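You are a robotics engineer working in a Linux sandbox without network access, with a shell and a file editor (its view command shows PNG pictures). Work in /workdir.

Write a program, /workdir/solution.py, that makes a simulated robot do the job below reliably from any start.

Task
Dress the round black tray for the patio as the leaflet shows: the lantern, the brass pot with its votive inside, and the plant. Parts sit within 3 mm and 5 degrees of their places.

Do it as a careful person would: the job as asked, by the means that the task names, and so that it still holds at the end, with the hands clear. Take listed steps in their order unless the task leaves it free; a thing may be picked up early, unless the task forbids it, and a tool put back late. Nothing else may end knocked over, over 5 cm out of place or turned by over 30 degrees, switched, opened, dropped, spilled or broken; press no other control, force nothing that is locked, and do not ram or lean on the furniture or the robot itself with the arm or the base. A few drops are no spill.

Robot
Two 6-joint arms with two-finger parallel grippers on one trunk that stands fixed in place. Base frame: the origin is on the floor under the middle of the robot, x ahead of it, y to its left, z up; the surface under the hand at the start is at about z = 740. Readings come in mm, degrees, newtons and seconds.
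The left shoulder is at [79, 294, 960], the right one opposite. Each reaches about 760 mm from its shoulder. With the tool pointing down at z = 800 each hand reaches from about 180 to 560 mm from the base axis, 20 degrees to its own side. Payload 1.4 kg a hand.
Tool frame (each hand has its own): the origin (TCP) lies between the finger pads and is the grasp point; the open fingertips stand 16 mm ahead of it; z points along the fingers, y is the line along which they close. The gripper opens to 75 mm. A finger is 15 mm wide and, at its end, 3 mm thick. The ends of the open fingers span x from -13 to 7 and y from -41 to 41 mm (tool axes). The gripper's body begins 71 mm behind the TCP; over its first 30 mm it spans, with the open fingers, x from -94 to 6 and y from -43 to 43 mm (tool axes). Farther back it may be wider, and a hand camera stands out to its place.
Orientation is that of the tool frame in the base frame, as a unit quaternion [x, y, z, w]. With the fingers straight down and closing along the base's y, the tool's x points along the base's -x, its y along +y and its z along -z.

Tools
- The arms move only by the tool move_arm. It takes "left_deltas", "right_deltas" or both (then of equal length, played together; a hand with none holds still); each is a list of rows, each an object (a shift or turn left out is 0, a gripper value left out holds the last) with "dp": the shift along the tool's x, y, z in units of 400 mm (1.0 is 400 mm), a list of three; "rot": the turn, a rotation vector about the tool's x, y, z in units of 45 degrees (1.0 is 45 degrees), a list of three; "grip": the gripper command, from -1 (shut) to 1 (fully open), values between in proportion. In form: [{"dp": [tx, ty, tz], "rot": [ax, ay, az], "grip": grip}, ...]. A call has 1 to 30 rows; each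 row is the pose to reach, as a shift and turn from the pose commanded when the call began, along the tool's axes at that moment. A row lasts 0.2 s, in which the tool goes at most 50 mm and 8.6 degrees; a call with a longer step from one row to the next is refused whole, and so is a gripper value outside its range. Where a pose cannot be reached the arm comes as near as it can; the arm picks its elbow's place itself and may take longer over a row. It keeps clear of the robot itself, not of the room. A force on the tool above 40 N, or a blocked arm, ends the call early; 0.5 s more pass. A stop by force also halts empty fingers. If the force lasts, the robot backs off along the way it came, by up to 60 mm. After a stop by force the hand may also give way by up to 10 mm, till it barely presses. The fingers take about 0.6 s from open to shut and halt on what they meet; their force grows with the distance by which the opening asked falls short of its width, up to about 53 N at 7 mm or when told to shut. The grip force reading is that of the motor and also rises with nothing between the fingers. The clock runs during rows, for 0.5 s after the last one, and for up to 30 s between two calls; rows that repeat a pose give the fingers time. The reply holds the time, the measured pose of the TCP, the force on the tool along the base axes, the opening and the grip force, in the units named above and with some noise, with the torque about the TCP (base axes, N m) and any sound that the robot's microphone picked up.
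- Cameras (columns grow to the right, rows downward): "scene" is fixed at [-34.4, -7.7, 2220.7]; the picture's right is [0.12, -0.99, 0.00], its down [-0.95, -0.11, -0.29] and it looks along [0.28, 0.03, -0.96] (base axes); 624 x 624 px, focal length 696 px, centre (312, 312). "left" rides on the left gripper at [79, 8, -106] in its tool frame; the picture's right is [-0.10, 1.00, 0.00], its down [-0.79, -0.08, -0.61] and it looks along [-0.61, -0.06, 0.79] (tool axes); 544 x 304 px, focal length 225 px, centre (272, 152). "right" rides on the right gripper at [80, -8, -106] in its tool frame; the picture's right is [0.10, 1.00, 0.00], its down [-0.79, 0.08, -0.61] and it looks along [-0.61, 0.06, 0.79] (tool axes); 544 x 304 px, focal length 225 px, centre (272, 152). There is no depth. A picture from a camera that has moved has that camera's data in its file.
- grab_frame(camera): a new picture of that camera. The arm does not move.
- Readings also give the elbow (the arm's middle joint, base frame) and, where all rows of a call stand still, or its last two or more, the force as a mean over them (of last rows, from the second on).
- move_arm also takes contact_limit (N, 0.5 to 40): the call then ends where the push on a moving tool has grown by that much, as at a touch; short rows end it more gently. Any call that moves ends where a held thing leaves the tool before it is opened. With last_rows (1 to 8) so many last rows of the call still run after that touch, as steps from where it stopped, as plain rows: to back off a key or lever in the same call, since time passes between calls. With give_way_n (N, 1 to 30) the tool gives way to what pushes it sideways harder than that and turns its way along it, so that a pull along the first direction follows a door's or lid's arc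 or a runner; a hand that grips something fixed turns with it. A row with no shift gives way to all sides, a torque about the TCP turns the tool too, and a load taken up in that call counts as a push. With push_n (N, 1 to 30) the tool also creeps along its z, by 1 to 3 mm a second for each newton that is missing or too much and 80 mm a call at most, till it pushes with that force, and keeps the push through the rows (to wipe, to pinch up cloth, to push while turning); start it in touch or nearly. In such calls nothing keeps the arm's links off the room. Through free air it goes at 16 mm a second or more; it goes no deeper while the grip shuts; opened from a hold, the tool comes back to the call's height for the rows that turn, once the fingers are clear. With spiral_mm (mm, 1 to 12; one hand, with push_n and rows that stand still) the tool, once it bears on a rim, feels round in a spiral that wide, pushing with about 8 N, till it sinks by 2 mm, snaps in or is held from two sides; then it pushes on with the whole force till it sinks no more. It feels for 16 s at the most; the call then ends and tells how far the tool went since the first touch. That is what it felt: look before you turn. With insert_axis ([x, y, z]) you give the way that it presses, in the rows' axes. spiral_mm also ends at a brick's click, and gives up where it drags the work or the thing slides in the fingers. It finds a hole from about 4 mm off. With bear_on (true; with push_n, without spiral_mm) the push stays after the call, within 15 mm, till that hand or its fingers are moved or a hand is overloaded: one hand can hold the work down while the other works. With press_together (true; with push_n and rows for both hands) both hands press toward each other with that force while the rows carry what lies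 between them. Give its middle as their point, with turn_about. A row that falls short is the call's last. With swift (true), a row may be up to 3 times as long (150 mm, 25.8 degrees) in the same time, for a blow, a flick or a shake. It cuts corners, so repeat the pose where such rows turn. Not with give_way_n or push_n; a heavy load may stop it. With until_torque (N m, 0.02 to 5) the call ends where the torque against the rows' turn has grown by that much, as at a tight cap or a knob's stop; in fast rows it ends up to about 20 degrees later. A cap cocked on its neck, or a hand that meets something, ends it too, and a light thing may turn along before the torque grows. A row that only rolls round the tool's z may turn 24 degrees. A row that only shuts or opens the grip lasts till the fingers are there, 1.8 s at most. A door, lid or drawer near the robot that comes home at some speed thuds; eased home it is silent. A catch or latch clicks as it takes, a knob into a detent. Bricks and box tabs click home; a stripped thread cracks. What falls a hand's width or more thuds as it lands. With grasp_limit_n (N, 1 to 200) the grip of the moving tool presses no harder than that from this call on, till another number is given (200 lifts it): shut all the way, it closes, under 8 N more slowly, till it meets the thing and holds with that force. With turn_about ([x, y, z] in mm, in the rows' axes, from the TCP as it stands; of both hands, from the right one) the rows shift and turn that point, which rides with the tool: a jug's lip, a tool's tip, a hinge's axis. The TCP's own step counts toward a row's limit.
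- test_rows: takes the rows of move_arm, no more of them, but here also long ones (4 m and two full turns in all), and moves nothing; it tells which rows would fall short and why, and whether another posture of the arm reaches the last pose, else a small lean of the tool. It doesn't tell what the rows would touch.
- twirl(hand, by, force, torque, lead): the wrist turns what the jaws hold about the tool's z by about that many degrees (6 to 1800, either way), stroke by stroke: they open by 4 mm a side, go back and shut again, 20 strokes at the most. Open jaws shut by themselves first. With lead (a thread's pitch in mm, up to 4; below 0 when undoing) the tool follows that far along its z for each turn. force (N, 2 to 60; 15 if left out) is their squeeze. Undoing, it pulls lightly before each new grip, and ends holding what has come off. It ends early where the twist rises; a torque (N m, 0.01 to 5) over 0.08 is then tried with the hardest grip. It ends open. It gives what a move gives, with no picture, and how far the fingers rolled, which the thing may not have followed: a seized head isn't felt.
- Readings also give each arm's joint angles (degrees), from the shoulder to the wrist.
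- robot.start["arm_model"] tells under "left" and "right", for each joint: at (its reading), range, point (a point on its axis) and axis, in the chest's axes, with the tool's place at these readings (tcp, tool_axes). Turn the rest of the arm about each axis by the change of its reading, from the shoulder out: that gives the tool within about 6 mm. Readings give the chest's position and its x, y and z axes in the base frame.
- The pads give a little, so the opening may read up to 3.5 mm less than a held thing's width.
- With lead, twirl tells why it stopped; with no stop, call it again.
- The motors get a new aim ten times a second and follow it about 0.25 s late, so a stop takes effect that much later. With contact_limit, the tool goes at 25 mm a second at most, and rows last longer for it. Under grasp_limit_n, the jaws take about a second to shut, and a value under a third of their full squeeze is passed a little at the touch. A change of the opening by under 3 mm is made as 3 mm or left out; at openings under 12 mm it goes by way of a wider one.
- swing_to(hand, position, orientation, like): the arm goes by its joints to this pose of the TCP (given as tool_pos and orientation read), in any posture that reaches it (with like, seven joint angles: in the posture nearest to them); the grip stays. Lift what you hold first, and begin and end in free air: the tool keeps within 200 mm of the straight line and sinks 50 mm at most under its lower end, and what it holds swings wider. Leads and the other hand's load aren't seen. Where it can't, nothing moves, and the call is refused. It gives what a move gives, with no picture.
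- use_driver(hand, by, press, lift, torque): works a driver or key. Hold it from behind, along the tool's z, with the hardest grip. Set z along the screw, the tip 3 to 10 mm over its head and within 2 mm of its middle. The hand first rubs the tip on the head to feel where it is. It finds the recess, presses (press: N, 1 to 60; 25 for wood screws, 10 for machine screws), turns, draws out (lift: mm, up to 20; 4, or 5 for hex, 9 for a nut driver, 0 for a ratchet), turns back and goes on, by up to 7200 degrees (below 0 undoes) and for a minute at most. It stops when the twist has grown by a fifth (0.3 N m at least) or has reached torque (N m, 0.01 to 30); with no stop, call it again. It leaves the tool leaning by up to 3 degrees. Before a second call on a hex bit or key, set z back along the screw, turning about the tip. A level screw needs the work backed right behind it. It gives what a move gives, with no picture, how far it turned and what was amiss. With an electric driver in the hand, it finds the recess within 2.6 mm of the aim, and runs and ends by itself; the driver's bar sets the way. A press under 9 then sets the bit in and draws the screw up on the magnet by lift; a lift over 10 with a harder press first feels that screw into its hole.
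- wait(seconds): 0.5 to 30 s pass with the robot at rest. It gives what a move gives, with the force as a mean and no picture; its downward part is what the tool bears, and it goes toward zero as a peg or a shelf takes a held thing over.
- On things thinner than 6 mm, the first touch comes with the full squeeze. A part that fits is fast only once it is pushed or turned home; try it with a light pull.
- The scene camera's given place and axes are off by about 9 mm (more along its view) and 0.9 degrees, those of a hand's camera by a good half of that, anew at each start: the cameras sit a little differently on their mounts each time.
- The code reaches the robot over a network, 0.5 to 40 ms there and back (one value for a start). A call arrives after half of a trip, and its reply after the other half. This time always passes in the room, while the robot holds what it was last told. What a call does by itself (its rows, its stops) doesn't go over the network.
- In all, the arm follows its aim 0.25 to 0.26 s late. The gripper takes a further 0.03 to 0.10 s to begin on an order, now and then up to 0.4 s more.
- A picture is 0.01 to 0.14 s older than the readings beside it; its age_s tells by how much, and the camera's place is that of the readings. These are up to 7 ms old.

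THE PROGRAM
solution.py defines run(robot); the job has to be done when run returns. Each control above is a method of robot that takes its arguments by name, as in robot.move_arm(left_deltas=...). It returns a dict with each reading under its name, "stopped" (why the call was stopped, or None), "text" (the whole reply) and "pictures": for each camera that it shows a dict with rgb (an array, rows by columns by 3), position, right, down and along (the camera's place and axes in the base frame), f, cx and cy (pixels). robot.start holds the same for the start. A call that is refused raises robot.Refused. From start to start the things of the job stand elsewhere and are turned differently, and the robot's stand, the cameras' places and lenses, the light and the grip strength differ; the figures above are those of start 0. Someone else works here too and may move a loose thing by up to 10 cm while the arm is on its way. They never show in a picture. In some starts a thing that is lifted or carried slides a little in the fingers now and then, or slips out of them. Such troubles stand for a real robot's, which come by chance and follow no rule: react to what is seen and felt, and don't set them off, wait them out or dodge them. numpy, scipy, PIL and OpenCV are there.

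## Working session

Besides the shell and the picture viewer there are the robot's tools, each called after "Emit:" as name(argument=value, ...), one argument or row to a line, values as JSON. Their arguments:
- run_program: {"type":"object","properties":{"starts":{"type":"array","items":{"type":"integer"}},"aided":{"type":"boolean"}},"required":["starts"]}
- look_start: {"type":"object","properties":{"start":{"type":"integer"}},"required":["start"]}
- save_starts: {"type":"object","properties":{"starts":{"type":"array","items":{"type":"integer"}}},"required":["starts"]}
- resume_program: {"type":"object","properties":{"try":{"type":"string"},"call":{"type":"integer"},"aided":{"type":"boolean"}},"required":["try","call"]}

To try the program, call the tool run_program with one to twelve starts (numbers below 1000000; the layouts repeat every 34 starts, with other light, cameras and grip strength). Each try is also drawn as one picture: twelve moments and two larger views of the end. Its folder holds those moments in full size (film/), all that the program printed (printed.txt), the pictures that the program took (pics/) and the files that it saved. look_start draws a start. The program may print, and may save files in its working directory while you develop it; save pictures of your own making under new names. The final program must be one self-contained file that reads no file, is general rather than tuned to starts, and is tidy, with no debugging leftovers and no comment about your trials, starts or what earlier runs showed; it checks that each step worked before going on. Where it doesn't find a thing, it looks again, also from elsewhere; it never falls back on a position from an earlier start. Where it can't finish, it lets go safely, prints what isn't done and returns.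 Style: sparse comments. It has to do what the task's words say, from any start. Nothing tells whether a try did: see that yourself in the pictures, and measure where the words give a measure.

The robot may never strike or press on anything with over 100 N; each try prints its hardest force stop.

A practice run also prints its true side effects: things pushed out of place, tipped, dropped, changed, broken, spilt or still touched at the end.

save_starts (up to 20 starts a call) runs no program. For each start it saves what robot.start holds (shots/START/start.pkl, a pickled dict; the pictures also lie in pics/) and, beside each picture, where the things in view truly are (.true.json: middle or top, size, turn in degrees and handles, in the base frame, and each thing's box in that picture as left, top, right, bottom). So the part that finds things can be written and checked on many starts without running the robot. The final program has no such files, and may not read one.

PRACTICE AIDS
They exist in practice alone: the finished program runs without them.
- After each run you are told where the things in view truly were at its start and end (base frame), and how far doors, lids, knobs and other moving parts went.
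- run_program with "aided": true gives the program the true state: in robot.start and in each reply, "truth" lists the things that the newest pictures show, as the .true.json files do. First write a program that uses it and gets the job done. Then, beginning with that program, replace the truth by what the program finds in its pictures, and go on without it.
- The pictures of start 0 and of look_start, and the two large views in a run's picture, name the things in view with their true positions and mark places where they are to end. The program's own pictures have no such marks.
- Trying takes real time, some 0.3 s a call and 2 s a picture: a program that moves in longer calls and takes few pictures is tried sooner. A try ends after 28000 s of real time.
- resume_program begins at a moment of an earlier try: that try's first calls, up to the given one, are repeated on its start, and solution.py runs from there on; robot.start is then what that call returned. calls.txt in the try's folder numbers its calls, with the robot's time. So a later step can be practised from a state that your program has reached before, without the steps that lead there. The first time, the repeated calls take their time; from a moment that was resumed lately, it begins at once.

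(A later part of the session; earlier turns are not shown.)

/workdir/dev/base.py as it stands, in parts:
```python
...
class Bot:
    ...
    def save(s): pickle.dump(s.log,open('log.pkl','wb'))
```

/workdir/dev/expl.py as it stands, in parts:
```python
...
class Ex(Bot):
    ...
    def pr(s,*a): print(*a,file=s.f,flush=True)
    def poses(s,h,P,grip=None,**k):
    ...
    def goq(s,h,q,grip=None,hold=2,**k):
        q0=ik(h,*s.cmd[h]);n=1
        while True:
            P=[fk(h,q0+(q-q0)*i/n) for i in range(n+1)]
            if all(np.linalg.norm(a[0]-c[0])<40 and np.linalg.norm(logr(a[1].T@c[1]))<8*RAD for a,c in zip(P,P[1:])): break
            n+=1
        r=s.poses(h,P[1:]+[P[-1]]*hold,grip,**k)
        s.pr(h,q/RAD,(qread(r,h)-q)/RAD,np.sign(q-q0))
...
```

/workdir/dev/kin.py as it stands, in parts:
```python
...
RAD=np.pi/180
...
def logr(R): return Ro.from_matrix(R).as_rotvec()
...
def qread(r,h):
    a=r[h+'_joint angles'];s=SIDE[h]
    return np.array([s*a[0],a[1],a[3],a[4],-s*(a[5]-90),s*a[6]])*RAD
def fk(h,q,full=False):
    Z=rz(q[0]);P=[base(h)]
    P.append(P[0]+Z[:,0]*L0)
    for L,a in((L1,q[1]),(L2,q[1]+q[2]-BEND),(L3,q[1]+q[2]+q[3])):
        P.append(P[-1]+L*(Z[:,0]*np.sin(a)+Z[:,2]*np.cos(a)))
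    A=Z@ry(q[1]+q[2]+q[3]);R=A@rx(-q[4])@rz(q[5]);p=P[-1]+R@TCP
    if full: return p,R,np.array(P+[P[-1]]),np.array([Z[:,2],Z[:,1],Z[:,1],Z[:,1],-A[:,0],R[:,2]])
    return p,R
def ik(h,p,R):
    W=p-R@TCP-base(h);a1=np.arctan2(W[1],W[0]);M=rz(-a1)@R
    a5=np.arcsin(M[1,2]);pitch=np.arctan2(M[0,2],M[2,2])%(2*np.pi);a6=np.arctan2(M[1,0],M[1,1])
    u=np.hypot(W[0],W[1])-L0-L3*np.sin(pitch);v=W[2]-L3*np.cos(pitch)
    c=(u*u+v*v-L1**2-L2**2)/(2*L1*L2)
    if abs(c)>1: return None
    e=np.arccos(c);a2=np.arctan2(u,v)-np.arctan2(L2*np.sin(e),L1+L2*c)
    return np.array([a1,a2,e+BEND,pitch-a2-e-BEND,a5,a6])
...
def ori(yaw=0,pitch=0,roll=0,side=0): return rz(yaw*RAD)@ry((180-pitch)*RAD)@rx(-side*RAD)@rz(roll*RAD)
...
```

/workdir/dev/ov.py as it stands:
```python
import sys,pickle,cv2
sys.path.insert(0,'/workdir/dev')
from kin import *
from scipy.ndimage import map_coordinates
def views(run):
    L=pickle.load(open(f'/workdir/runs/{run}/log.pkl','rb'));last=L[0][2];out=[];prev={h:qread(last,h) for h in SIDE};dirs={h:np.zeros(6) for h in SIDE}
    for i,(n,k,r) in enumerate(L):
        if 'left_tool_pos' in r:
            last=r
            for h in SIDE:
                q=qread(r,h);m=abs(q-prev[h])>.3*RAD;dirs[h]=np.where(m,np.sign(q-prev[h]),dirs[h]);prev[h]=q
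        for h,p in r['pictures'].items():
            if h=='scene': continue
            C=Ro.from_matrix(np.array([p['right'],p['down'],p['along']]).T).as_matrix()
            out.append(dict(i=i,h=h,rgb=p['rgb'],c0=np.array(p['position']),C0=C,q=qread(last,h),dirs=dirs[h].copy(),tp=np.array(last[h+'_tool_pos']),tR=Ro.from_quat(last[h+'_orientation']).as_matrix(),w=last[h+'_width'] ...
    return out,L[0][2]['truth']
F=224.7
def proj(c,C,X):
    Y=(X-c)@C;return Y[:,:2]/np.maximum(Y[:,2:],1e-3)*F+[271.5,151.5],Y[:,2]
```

```bash
cd /workdir; cat > t5.py <<'E'
import sys;sys.path.insert(0,'/workdir/dev')
from fit0 import *
D=pickle.load(open('/tmp/D2.pkl','rb'))
def basis(v):
    h=v['h'];q=v['q'];p,R,P,A=fk(h,q,True);c=v['c0'];B={}
    def rot(ax,pt): return np.r_[np.cross(ax,c-pt),ax]*RAD
    for j in range(6): B[f'o{j}']=(rot(A[j],P[j]),2)
    for j in range(3):
        B[f'ct{j}']=(np.r_[R[:,j],0,0,0],8);B[f'cr{j}']=(rot(R[:,j],c),.6)
        e=np.eye(3)[j];B[f'bt{j}']=(np.r_[e,0,0,0],5)
        if j<2: B[f'br{j}']=(rot(e,P[0]),1)
    ms=[(P[1]+P[2])/2,(P[2]+P[3])/2,P[3],P[4]+R[:,2]*60];mm=[1.2,1.,.5,.9]
    for j in range(1,5):
        tq=sum(m*np.cross(x-P[j],[0,0,-9.8])@A[j] for x,m in list(zip(ms,mm))[min(j-1,3) if j!=3 else 3:])/1000
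        B[f'g{j}']=(rot(A[j],P[j])*tq,1 if j>2 else .3)
        if j>2: B[f's{j}']=(rot(A[j],P[j])*np.tanh(tq/.1),1)
    for j in range(6):
        B[f'd{j}']=(rot(A[j],P[j])*v['dirs'][j],1)
        B[f'k{j}']=(rot(A[j],P[j])*(q[j]-[0,.2,1.5,1.2,0,0][j]),1)
    for j in range(1,4):
        u=(P[j+1]-P[j]);u/=np.linalg.norm(u);B[f'L{j}']=(np.r_[u,0,0,0],3)
        B[f'tw{j}']=(rot(u,P[j]),1);B[f'ty{j}']=(rot(np.cross(u,A[1]),P[j]),1)
    return B
for groups in (['o','ct','cr'],['o','ct','cr','g'],['o','ct','cr','g','s'],['o','ct','cr','g','d'],['o','ct','cr','g','k'],['o','ct','cr','g','bt','br'],['o','ct','cr','g','L','tw','ty'],['o','ct','cr','g','d','k','s','bt','br','L','tw','ty']):
  print('==',groups)
  for V,objs in D[:2]:
    for h in SIDE:
        W=[v for v in V if v['h']==h and v['frac']>.6 and v['i']>0];Bs=[basis(v) for v in W];names=[n for n in Bs[0] if n[:-1] in groups]
        sg=np.array([Bs[0][n][1] for n in names]);Js=[np.array([B[n][0] for n in names]).T for B in Bs]
        ys=[np.r_[v['c']-v['c0']+[0,0,1.3],logr(v['C']@v['C0'].T)] for v in W]
        Ws=[np.linalg.inv(np.linalg.inv(v['H'])+np.diag(np.r_[[.5]*3,[.1*RAD]*3]**2)) for v in W]
        H=np.diag(1/sg**2)+sum(J.T@w@J for J,w in zip(Js,Ws));x=np.linalg.solve(H,sum(J.T@w@y for J,w,y in zip(Js,Ws,ys)))
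        r=np.array([y-J@x for J,y in zip(Js,ys)]);chi=np.array([a@w@a for a,w in zip(r,Ws)])
        print(h[0],'chi',np.median(chi).round(1),np.median(abs(r),0)*1.5/np.r_[1,1,1,RAD,RAD,RAD],' '.join(f'{n}={a:.1f}' for n,a in zip(names,x)) if len(groups) in(4,12) else ' '.join(f'{n}={a:.2f}' for n,a in zip(names,x) if n[:-1] in groups[4:]))
E
python3 t5.py
```

```text
== ['o', 'ct', 'cr']
l chi 20.5 [2.6  1.42 1.51 0.46 0.39 0.43] 
r chi 25.2 [1.66 1.68 1.39 0.52 0.48 0.25] 
l chi 198.6 [7.33 5.05 3.63 0.92 0.59 0.23] 
r chi 30.6 [2.72 3.09 2.06 0.25 0.31 0.3 ] 
== ['o', 'ct', 'cr', 'g']
l chi 16.9 [1.77 1.19 1.71 0.41 0.4  0.41] o0=0.6 o1=-0.6 o2=-0.6 o3=0.3 o4=-1.0 o5=1.6 ct0=1.5 cr0=-0.3 ct1=-1.6 cr1=0.3 ct2=-6.4 cr2=0.2 g1=0.1 g2=0.1 g3=0.8 g4=1.3
r chi 21.0 [1.31 1.44 1.52 0.41 0.26 0.27] o0=-1.0 o1=0.3 o2=-4.1 o3=1.9 o4=1.2 o5=-0.1 ct0=3.5 cr0=-0.2 ct1=0.1 cr1=-0.7 ct2=-5.6 cr2=0.0 g1=0.1 g2=0.7 g3=0.8 g4=0.7
l chi 158.8 [5.82 5.78 3.27 0.8  0.31 0.25] o0=0.9 o1=3.5 o2=-3.8 o3=2.8 o4=-0.7 o5=1.5 ct0=-1.9 cr0=0.0 ct1=-1.8 cr1=0.4 ct2=10.2 cr2=0.4 g1=-0.1 g2=0.4 g3=1.0 g4=-0.5
r chi 30.4 [2.58 3.05 2.   0.26 0.33 0.32] o0=-0.8 o1=1.7 o2=-4.0 o3=3.0 o4=0.4 o5=-1.3 ct0=-2.8 cr0=0.4 ct1=-3.4 cr1=0.3 ct2=8.5 cr2=0.2 g1=-0.0 g2=0.5 g3=0.7 g4=0.5
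== ['o', 'ct', 'cr', 'g', 's']
l chi 16.0 [1.73 1.23 1.72 0.39 0.41 0.4 ] s3=0.09 s4=-0.20
r chi 20.9 [1.34 1.47 1.5  0.42 0.28 0.24] s3=-0.01 s4=0.23
l chi 159.0 [5.55 5.51 3.5  0.8  0.4  0.23] s3=0.24 s4=0.56
r chi 30.1 [2.59 3.02 1.95 0.25 0.28 0.31] s3=0.15 s4=0.00
== ['o', 'ct', 'cr', 'g', 'd']
l chi 8.0 [1.68 1.13 1.17 0.25 0.31 0.17] d0=-0.16 d1=-0.12 d2=-0.02 d3=-0.05 d4=-0.17 d5=-0.16
r chi 17.1 [1.56 0.95 1.05 0.4  0.22 0.08] d0=-0.16 d1=-0.22 d2=-0.08 d3=-0.12 d4=0.07 d5=-0.07
l chi 138.3 [5.56 4.44 3.3  0.63 0.51 0.4 ] d0=-0.38 d1=-0.07 d2=-0.04 d3=0.06 d4=-0.32 d5=0.14
r chi 21.9 [1.93 1.95 1.79 0.23 0.25 0.15] d0=-0.27 d1=-0.03 d2=0.02 d3=0.02 d4=-0.07 d5=-0.06
== ['o', 'ct', 'cr', 'g', 'k']
l chi 14.4 [1.53 1.11 1.77 0.33 0.33 0.3 ] k0=-0.25 k1=-0.71 k2=-0.19 k3=-0.35 k4=-1.05 k5=-0.12
r chi 20.9 [1.48 1.31 1.28 0.38 0.27 0.19] k0=-0.28 k1=0.51 k2=-0.20 k3=-0.66 k4=0.30 k5=0.04
l chi 112.9 [4.66 2.9  3.34 0.76 0.33 0.65] k0=-1.19 k1=1.56 k2=-0.41 k3=-0.21 k4=-1.44 k5=0.16
r chi 22.6 [1.73 1.69 2.   0.21 0.26 0.26] k0=-1.18 k1=0.41 k2=0.17 k3=0.46 k4=-0.25 k5=-0.02
== ['o', 'ct', 'cr', 'g', 'bt', 'br']
l chi 8.8 [1.76 0.96 1.11 0.17 0.23 0.31] bt0=2.53 br0=0.14 bt1=0.42 br1=-0.76 bt2=1.78
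r chi 6.2 [0.87 0.8  0.64 0.1  0.22 0.18] bt0=7.07 br0=-0.02 bt1=-1.53 br1=-1.12 bt2=-2.36
l chi 7.3 [0.91 0.62 1.04 0.15 0.16 0.2 ] bt0=18.42 br0=0.18 bt1=1.54 br1=-1.69 bt2=-4.70
r chi 6.7 [0.7  0.82 0.44 0.13 0.14 0.28] bt0=12.01 br0=-0.38 bt1=-0.81 br1=-0.19 bt2=-3.69
== ['o', 'ct', 'cr', 'g', 'L', 'tw', 'ty']
l chi 13.7 [1.46 0.92 1.26 0.33 0.35 0.35] L1=-1.60 tw1=0.35 ty1=0.43 L2=1.04 tw2=0.11 ty2=0.21 L3=-6.15 tw3=0.57 ty3=-2.93
r chi 15.0 [1.25 1.28 1.05 0.27 0.29 0.23] L1=-1.91 tw1=-0.66 ty1=-0.17 L2=2.56 tw2=-0.41 ty2=-0.38 L3=-4.19 tw3=-0.65 ty3=1.98
l chi 117.4 [4.53 5.09 2.95 0.55 0.47 0.31] L1=-5.21 tw1=0.90 ty1=0.15 L2=6.74 tw2=-0.18 ty2=1.02 L3=-9.69 tw3=1.80 ty3=-4.92
r chi 23.5 [1.78 2.66 1.38 0.13 0.16 0.22] L1=-0.89 tw1=-0.21 ty1=-0.04 L2=3.32 tw2=0.15 ty2=-0.56 L3=-11.07 tw3=-0.52 ty3=-1.60
== ['o', 'ct', 'cr', 'g', 'd', 'k', 's', 'bt', 'br', 'L', 'tw', 'ty']
l chi 2.8 [1.37 0.75 0.43 0.17 0.17 0.14] o0=0.6 o1=-0.1 o2=0.4 o3=0.0 o4=-0.4 o5=1.3 ct0=1.5 cr0=-0.2 bt0=2.1 br0=0.1 ct1=-1.0 cr1=0.4 bt1=0.4 br1=-0.8 ct2=-3.7 cr2=0.1 bt2=-0.7 g1=0.0 g2=0.0 g3=0.3 s3=0.2 g4=0.2 s4=0.2 d0=-0.1 k0=0.1 d1=-0.1 k1=0.1 d2=-0.0 k2=0.0 d3=-0.1 k3=-0.0 d4=-0.1 k4=-0.5 d5=-0.2 k5=-0.0 L1=-0.6 tw1=-0.2 ty1=0.3 L2=-0.1 tw2=-0.0 ty2=0.1 L3=-4.5 tw3=0.2 ty3=-0.5
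r chi 1.5 [0.24 0.46 0.33 0.09 0.1  0.05] o0=-0.4 o1=0.2 o2=0.5 o3=1.8 o4=1.9 o5=0.6 ct0=4.8 cr0=-0.4 bt0=6.7 br0=-0.0 ct1=-0.2 cr1=-0.5 bt1=-1.5 br1=-1.2 ct2=-6.9 cr2=0.1 bt2=-3.3 g1=0.1 g2=-0.0 g3=0.5 s3=0.1 g4=0.3 s4=0.1 d0=-0.2 k0=0.0 d1=-0.1 k1=0.2 d2=-0.0 k2=0.1 d3=-0.1 k3=-0.0 d4=-0.1 k4=-0.2 d5=-0.1 k5=-0.0 L1=-0.0 tw1=0.0 ty1=-0.1 L2=0.6 tw2=-0.1 ty2=0.0 L3=-0.4 tw3=0.0 ty3=-0.5
l chi 2.3 [0.56 0.35 0.92 0.1  0.15 0.09] o0=0.1 o1=0.7 o2=0.5 o3=4.0 o4=-0.4 o5=1.0 ct0=-2.1 cr0=0.4 bt0=18.1 br0=0.2 ct1=-1.8 cr1=0.1 bt1=2.0 br1=-1.7 ct2=10.9 cr2=0.1 bt2=-5.2 g1=0.0 g2=0.0 g3=0.4 s3=0.1 g4=0.3 s4=-0.1 d0=-0.2 k0=0.1 d1=-0.1 k1=0.2 d2=-0.0 k2=-0.1 d3=-0.1 k3=-0.2 d4=-0.1 k4=-0.5 d5=-0.1 k5=0.0 L1=0.1 tw1=0.1 ty1=-0.1 L2=1.0 tw2=-0.0 ty2=-0.0 L3=-0.2 tw3=-0.0 ty3=-0.4
r chi 0.7 [0.37 0.24 0.18 0.05 0.06 0.04] o0=0.3 o1=-0.2 o2=0.6 o3=2.2 o4=0.2 o5=-0.3 ct0=-1.5 cr0=0.2 bt0=11.0 br0=-0.4 ct1=-4.9 cr1=0.3 bt1=-1.8 br1=-0.3 ct2=3.9 cr2=0.0 bt2=-4.4 g1=0.0 g2=-0.0 g3=0.4 s3=0.1 g4=-0.1 s4=0.1 d0=-0.2 k0=0.0 d1=-0.0 k1=-0.1 d2=-0.0 k2=-0.1 d3=-0.1 k3=0.1 d4=-0.1 k4=0.1 d5=-0.1 k5=0.0 L1=0.5 tw1=-0.2 ty1=-0.1 L2=0.1 tw2=0.0 ty2=-0.1 L3=-0.6 tw3=-0.0 ty3=0.3
```

```bash
cd /workdir
cat > solution.py <<'E'
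import sys
sys.path.insert(0,'/workdir/dev')
from expl import *
def run(robot):
    b=Ex(robot);h='right'
    band=np.array([.4,1.35,1.05,1.05,.95,.95])*RAD
    def send(qs):
        b.poses(h,[fk(h,q) for q in qs]);return qread(b.last,h)
    q0=ik(h,np.array([400,-130,930.]),ori(25,15));b.goq(h,q0)
    rng=np.random.default_rng(0)
    # repeatability of the lag vs. step size and speed
    for amp,n,hold in [(.3,1,1),(.6,1,1),(1,1,1),(1,1,3),(1,4,1),(2,4,1),(2,2,1),(1,8,1),(3,10,1)]:
        out=[]
        for k in range(10):
            s=np.ones(6)*(1 if k%2 else -1)*[1,1,-1,1,1,1]
            qa=qread(b.last,h);qt=qa+s*amp*RAD
            qs=[qa+(qt-qa)*(i+1)/n+s*band for i in range(n)]
            q=send(qs+[qs[-1]]*hold);e=(q-qt)/RAD
            q2=send([qs[-1]]*3)
            out.append(np.r_[e*s,(q2-q)/RAD*s])
        out=np.array(out)
        b.pr(amp,n,hold,'\n -',out[0::2,:6].mean(0),out[0::2,:6].std(0),'\n +',out[1::2,:6].mean(0),out[1::2,:6].std(0),'creep',out[:,6:].mean(0))
    b.save()
E
```

```text
(no output)
```

Emit:
run_program(
  starts=[7],
  aided=true,
)

```text
start 7: the program ran to its end; ended at 241 s after 181 calls; force stops 0; side effects: none; picture: runs/009_start7/film.png
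truly, at the start (base frame, mm): round tray middle [406.0, 144.0, 750.0], turned -90.0 degrees; lantern base middle [303.0, 437.0, 754.0], turned -77.0 degrees; battery candle middle [463.0, 392.0, 785.0], turned -22.0 degrees; lattice sleeve middle [458.0, 547.0, 815.0], turned -96.0 degrees; lantern lid middle [311.0, 607.0, 761.0], turned 74.0 degrees; brass pot middle [284.0, -117.0, 771.0], turned -107.0 degrees; scented votive middle [661.0, 447.0, 762.0], turned -113.0 degrees; pot lid middle [295.0, -260.0, 762.0], turned -90.0 degrees; round planter middle [446.0, -103.0, 789.0], turned -84.0 degrees; boxwood sprig middle [642.0, -126.0, 762.0], turned -122.0 degrees; boxwood sprig middle [590.0, -331.0, 762.0], turned 170.0 degrees; boxwood sprig middle [318.0, -370.0, 762.0], turned 126.0 degrees; boxwood sprig middle [610.0, -240.0, 762.0], turned -130.0 degrees; face panel middle [330.0, -520.0, 756.0], turned -90.0 degrees; panel rest middle [330.0, -520.0, 746.0], turned -90.0 degrees; sprig block middle [460.0, -260.0, 760.0], turned -90.0 degrees
truly, at the end (base frame, mm): round tray middle [406.0, 144.0, 750.0], turned -90.0 degrees; lantern base middle [303.0, 437.0, 754.0], turned -77.0 degrees; battery candle middle [463.0, 392.0, 785.0], turned -22.0 degrees; lattice sleeve middle [458.0, 547.0, 815.0], turned -96.0 degrees; lantern lid middle [311.0, 607.0, 761.0], turned 74.0 degrees; brass pot middle [284.0, -117.0, 771.0], turned -107.0 degrees; scented votive middle [661.0, 447.0, 762.0], turned -113.0 degrees; pot lid middle [295.0, -260.0, 762.0], turned -90.0 degrees; round planter middle [446.0, -103.0, 789.0], turned -84.0 degrees; boxwood sprig middle [642.0, -126.0, 762.0], turned -122.0 degrees; boxwood sprig middle [590.0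, -331.0, 762.0], turned 170.0 degrees; boxwood sprig middle [318.0, -370.0, 762.0], turned 126.0 degrees; boxwood sprig middle [610.0, -240.0, 762.0], turned -130.0 degrees; sprig block middle [460.0, -260.0, 760.0], turned -90.0 degrees; face panel middle [330.0, -520.0, 756.0], turned -90.0 degrees; panel rest middle [330.0, -520.0, 746.0], turned -90.0 degrees
```

```bash
cd /workdir; cat runs/009_start7/log.txt
```

```text
right [26.57 20.06 91.55 53.39 -0.41  1.51] [ 0.03 -0.86  0.85  0.81  0.81 -0.81] [ 1.  1. -1. -1. -1.  1.]
0.3 1 1 
 - [ 0.06 -0.14  0.06 -0.14 -0.02 -0.06] [0.05 0.05 0.44 0.21 0.1  0.05] 
 + [0.12 0.1  0.16 0.24 0.02 0.12] [0.04 0.19 0.19 0.1  0.04 0.15] creep [0.   0.02 0.03 0.04 0.02 0.03]
0.6 1 1 
 - [-0.12 -0.34  0.34 -0.16 -0.04 -0.1 ] [0.1  0.16 0.31 0.1  0.08 0.11] 
 + [ 0.12 -0.22 -0.5  -0.18 -0.12  0.1 ] [0.1  0.16 0.09 0.16 0.07 0.06] creep [0.03 0.04 0.05 0.12 0.01 0.06]
1 1 1 
 - [-0.04 -0.6   0.22 -0.16 -0.16 -0.04] [0.1  0.23 0.28 0.17 0.08 0.15] 
 + [ 0.14 -0.1  -0.28 -0.18 -0.1   0.1 ] [0.22 0.11 0.17 0.1  0.06 0.13] creep [0.01 0.1  0.12 0.17 0.04 0.05]
1 1 3 
 - [ 0.18 -0.42  0.24 -0.24 -0.16  0.18] [0.16 0.07 0.16 0.08 0.1  0.15] 
 + [-0.12 -0.26 -0.26  0.06 -0.06 -0.12] [0.15 0.12 0.16 0.17 0.05 0.17] creep [0.   0.02 0.03 0.01 0.02 0.  ]
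1 4 1 
 - [ 0.02 -0.56 -0.   -0.24 -0.12  0.12] [0.04 0.2  0.17 0.08 0.07 0.12] 
 + [-0.08 -0.12 -0.14 -0.02 -0.1  -0.16] [0.1  0.18 0.29 0.22 0.13 0.16] creep [0.03 0.03 0.07 0.06 0.03 0.03]
2 4 1 
 - [-0.02 -0.48  0.32 -0.   -0.18  0.08] [0.07 0.17 0.27 0.22 0.04 0.16] 
 + [-0.08 -0.12 -0.22 -0.16 -0.02 -0.06] [0.1  0.17 0.16 0.08 0.12 0.14] creep [0.02 0.05 0.08 0.08 0.03 0.04]
2 2 1 
 - [ 0.16 -0.26  0.42 -0.06 -0.2   0.12] [0.15 0.12 0.2  0.21 0.06 0.13] 
 + [ 0.12 -0.1  -0.08 -0.08 -0.14 -0.14] [0.07 0.26 0.22 0.15 0.08 0.08] creep [0.02 0.07 0.14 0.16 0.09 0.09]
1 8 1 
 - [ 0.   -0.36  0.34 -0.1  -0.26  0.3 ] [0.06 0.14 0.1  0.14 0.08 0.  ] 
 + [-0.02 -0.1  -0.02 -0.02 -0.16  0.04] [0.07 0.06 0.1  0.12 0.08 0.1 ] creep [0.05 0.05 0.13 0.09 0.03 0.01]
3 10 1 
 - [-0.02 -0.38  0.28 -0.18 -0.14  0.08] [0.07 0.07 0.07 0.04 0.05 0.07] 
 + [-0.02  0.06  0.04 -0.06 -0.14 -0.08] [0.12 0.12 0.14 0.14 0.1  0.12] creep [0.   0.01 0.02 0.02 0.01 0.04]
```

```bash
cd /workdir && ls . dev runs && cat dev/kin.py dev/base.py dev/expl.py
```

```text
.:
dev
pics
runs
shots
solution.py
start0
t1.py
t2.py
t3.py
t4.py
t5.py
tab.py
tools_m.py

dev:
E.pkl
__pycache__
base.py
expl.py
fit0.py
kin.py
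ov.py

runs:
003_start2
004_start0
005_start0
006_start0
006_start7
007_start2
008_start2
009_start7
import numpy as np
from scipy.spatial.transform import Rotation as Ro
np.set_printoptions(precision=2,suppress=True,linewidth=200)
RAD=np.pi/180
def rx(a): c,s=np.cos(a),np.sin(a); return np.array([[1,0,0],[0,c,-s],[0,s,c]])
def ry(a): c,s=np.cos(a),np.sin(a); return np.array([[c,0,s],[0,1,0],[-s,0,c]])
def rz(a): c,s=np.cos(a),np.sin(a); return np.array([[c,-s,0],[s,c,0],[0,0,1]])
def rv(v): return Ro.from_rotvec(v).as_matrix()
def logr(R): return Ro.from_matrix(R).as_rotvec()
SIDE={'left':-1,'right':1}
L0,L1,L2,BEND,L3=20.,264.,252.24,13.76*RAD,74.
TCP=np.array([44.,0,166.3])
def base(h): return np.array([60.,-300.*SIDE[h],960.])
LO=np.array([-140,-85,4,-87,-85,-116])*RAD;HI=np.array([140,116,173,87,85,116])*RAD
def qread(r,h):
    a=r[h+'_joint angles'];s=SIDE[h]
    return np.array([s*a[0],a[1],a[3],a[4],-s*(a[5]-90),s*a[6]])*RAD
def fk(h,q,full=False):
    Z=rz(q[0]);P=[base(h)]
    P.append(P[0]+Z[:,0]*L0)
    for L,a in((L1,q[1]),(L2,q[1]+q[2]-BEND),(L3,q[1]+q[2]+q[3])):
        P.append(P[-1]+L*(Z[:,0]*np.sin(a)+Z[:,2]*np.cos(a)))
    A=Z@ry(q[1]+q[2]+q[3]);R=A@rx(-q[4])@rz(q[5]);p=P[-1]+R@TCP
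    if full: return p,R,np.array(P+[P[-1]]),np.array([Z[:,2],Z[:,1],Z[:,1],Z[:,1],-A[:,0],R[:,2]])
    return p,R
def ik(h,p,R):
    W=p-R@TCP-base(h);a1=np.arctan2(W[1],W[0]);M=rz(-a1)@R
    a5=np.arcsin(M[1,2]);pitch=np.arctan2(M[0,2],M[2,2])%(2*np.pi);a6=np.arctan2(M[1,0],M[1,1])
    u=np.hypot(W[0],W[1])-L0-L3*np.sin(pitch);v=W[2]-L3*np.cos(pitch)
    c=(u*u+v*v-L1**2-L2**2)/(2*L1*L2)
    if abs(c)>1: return None
    e=np.arccos(c);a2=np.arctan2(u,v)-np.arctan2(L2*np.sin(e),L1+L2*c)
    return np.array([a1,a2,e+BEND,pitch-a2-e-BEND,a5,a6])
def okq(q): return q is not None and (q>LO).all() and (q<HI).all()
def ori(yaw=0,pitch=0,roll=0,side=0): return rz(yaw*RAD)@ry((180-pitch)*RAD)@rx(-side*RAD)@rz(roll*RAD)
def camof(h,p,R):
    s=SIDE[h];c=np.array([79.5,-8.*s,-106]);al=np.array([-.61,.06*s,.79]);al/=np.linalg.norm(al)
    ri=np.array([.1*s,1,0]);ri-=al*(ri@al);ri/=np.linalg.norm(ri)
    return p+R@c,R@np.array([ri,np.cross(al,ri),al]).T
import pickle, time
import numpy as np
from scipy.spatial.transform import Rotation as Ro
np.set_printoptions(precision=2,suppress=True,linewidth=200)
def rv(v): return Ro.from_rotvec(v).as_matrix()
def logr(R): return Ro.from_matrix(R).as_rotvec()
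DOWN=np.diag([-1.,1,-1])
def ori(yaw=0,pitch=0,roll=0):
    # yaw about base z; pitch: tool tips outward; roll about tool z (turn seen from above, ccw)
    d=np.radians
    return rv([0,0,d(yaw)])@rv([0,-d(pitch),0])@rv([0,0,d(roll)])@DOWN
class Kin:
    def __init__(s,m,chest):
        k=[0,1,3,4,5,6]
        s.q0=np.radians(np.array(m['at'])[k]); s.lim=np.radians(np.array(m['range'])[k])
        s.pt=np.array(m['point'])[k]+chest; ax=np.array(m['axis'])[k]; s.ax=ax/np.linalg.norm(ax,axis=1)[:,None]
        s.p0=np.array(m['tcp'])+chest; s.R0=Ro.from_matrix(np.array(m['tool_axes']).T).as_matrix()
    def fk(s,q):
        R=np.eye(3);t=np.zeros(3);P=[];A=[]
        for i in range(6):
            P.append(R@s.pt[i]+t);A.append(R@s.ax[i])
            Q=rv(s.ax[i]*(q[i]-s.q0[i])); t=t+R@(s.pt[i]-Q@s.pt[i]);R=R@Q
        return R@s.p0+t,R@s.R0,np.array(P),np.array(A)
    def ik(s,p,R,q=None):
        q=(s.q0 if q is None else q).copy()
        for _ in range(60):
            p1,R1,P,A=s.fk(q); e=np.r_[p-p1,200*logr(R@R1.T)]
            if np.abs(e).max()<0.02: break
            J=np.r_[np.cross(A,p1-P).T,200*A.T]
            d=np.linalg.solve(J.T@J+25*np.eye(6),J.T@e); d*=min(1,0.4/np.abs(d).max())
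            q=np.clip(q+d,s.lim[:,0],s.lim[:,1])
        return q,np.linalg.norm(e)
class Bot:
    def __init__(s,robot):
        s.r=robot;s.last=robot.start;s.log=[('start',{},robot.start)]
        s.cmd={h:s.pose(h) for h in('left','right')}
    def pose(s,h): return np.array(s.last[h+'_tool_pos']),Ro.from_quat(s.last[h+'_orientation']).as_matrix()
    def call(s,n,**k):
        r=getattr(s.r,n)(**k); s.log.append((n,dict(k,cmd=dict(s.cmd)),r))
        if 'left_tool_pos' in r: s.last=r
        return r
    def go(s,h,p,R=None,grip=None,step=35,astep=7,hold=0,**k):
        p=np.array(p,float)
        while True:
            p0,R0=s.cmd[h]; R=R0 if R is None else R
            dp=R0.T@(p-p0);w=logr(R0.T@R)
            n=max(1,int(np.ceil(max(np.linalg.norm(dp)/step,np.degrees(np.linalg.norm(w))/astep))))
            m=min(n,30-hold);rows=[]
            for i in list(range(1,m+1))+[m]*hold:
                row={'dp':(dp*i/n/400).tolist(),'rot':(np.degrees(w)*i/n/45).tolist()}
                if grip is not None: row['grip']=grip
                rows.append(row)
            s.cmd[h]=(p0+R0@dp*m/n,R0@rv(w*m/n))
            r=s.call('move_arm',**{h+'_deltas':rows},**k)
            if m==n or r['stopped']: break
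        a,b=s.pose(h)
        print(h,'to',p,'err',a-p,np.degrees(logr(b@R.T)),'F',r[h+'_contact_force'],'q',r[h+'_joint angles'],r['stopped'],list(r['pictures']))
        return r
    def save(s): pickle.dump(s.log,open('log.pkl','wb'))
from base import Bot
from kin import *
HP=np.array([[x,y,z] for x,z,w in[(7,16,41),(-13,16,41),(-50,-28,50),(7,-28,50),(-94,-71,55),(6,-71,55),(95,-100,25),(95,-120,25),(-90,-130,40),(-90,-200,40)] for y in(-w,0,w)])
class Ex(Bot):
    def __init__(s,robot):
        Bot.__init__(s,robot);s.things=robot.start['truth'];s.T={t['name']:t for t in s.things};s.f=open('log.txt','w')
        s.tray=np.array(s.T['round tray']['centre'])
    def pr(s,*a): print(*a,file=s.f,flush=True)
    def poses(s,h,P,grip=None,**k):
        while P:
            p0,R0=s.cmd[h]
            rows=[{'dp':(R0.T@(p-p0)/400).tolist(),'rot':(logr(R0.T@R)/RAD/45).tolist()} for p,R in P[:20]]
            if grip is not None: rows[0]['grip']=grip
            s.cmd[h]=P[:20][-1];P=P[20:]
            r=s.call('move_arm',**{h+'_deltas':rows},**k)
            if r['stopped']: s.pr('STOP',r['stopped'])
        return r
    def goq(s,h,q,grip=None,hold=2,**k):
        q0=ik(h,*s.cmd[h]);n=1
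        while True:
            P=[fk(h,q0+(q-q0)*i/n) for i in range(n+1)]
            if all(np.linalg.norm(a[0]-c[0])<40 and np.linalg.norm(logr(a[1].T@c[1]))<8*RAD for a,c in zip(P,P[1:])): break
            n+=1
        r=s.poses(h,P[1:]+[P[-1]]*hold,grip,**k)
        s.pr(h,q/RAD,(qread(r,h)-q)/RAD,np.sign(q-q0))
    def safe(s,h,q,m=28):
        p,R=fk(h,q);X=p+HP@R.T
        if X[:,2].min()<775 or ((X[:,0]<150)&(X[:,2]<960)&(X[:,2]>830)&(abs(X[:,1])<480)).any() or (X[:,0]-(X[:,2]-740)*.7).max()>s.tray[0]+195: return False
        for t in s.things:
            if 'leaflet' in t['name']: continue
            d=np.hypot(*(X[:,:2]-t['centre'][:2]).T)
            if ((d<max(t['size'][:2])/2+m+15)&(X[:,2]<t['foot_top_z'][1]+m)).any(): return False
        return True
    def via(s,h,q):
        q0=ik(h,*s.cmd[h])
        def clear(a,b): return all(s.safe(h,a+(b-a)*f,20) for f in np.linspace(0,1,15)[1:])
        if clear(q0,q): return s.goq(h,q) or True
        rng=np.random.default_rng(0)
        for _ in range(300):
            m=(q0+q)/2+rng.normal(size=6)*.3
            if okq(m) and clear(q0,m) and clear(m,q): s.goq(h,m);s.goq(h,q);return True
        return False
    def park(s,h): 
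        q=np.array([-60*SIDE[h],0,100,70,0,0])*RAD
        s.via(h,q) or s.goq(h,q)
    def view(s,h,x,pitch,dists,roll=0,up=17):
        for d in dists:
          for rl in (roll,roll+30,roll-30,roll+60,roll-60,roll+90,roll-90):
            yaw=np.degrees(np.arctan2(*(x-base(h))[1::-1]))
            R=ori(yaw,pitch,rl);c,C=camof(h,np.zeros(3),R)
            p=x-c-d*(C[:,2]*np.cos(up*RAD)-C[:,1]*np.sin(up*RAD))
            q=ik(h,p,R)
            if okq(q) and s.safe(h,q) and s.via(h,q):
                s.call('grab_frame',camera=h);return True
```

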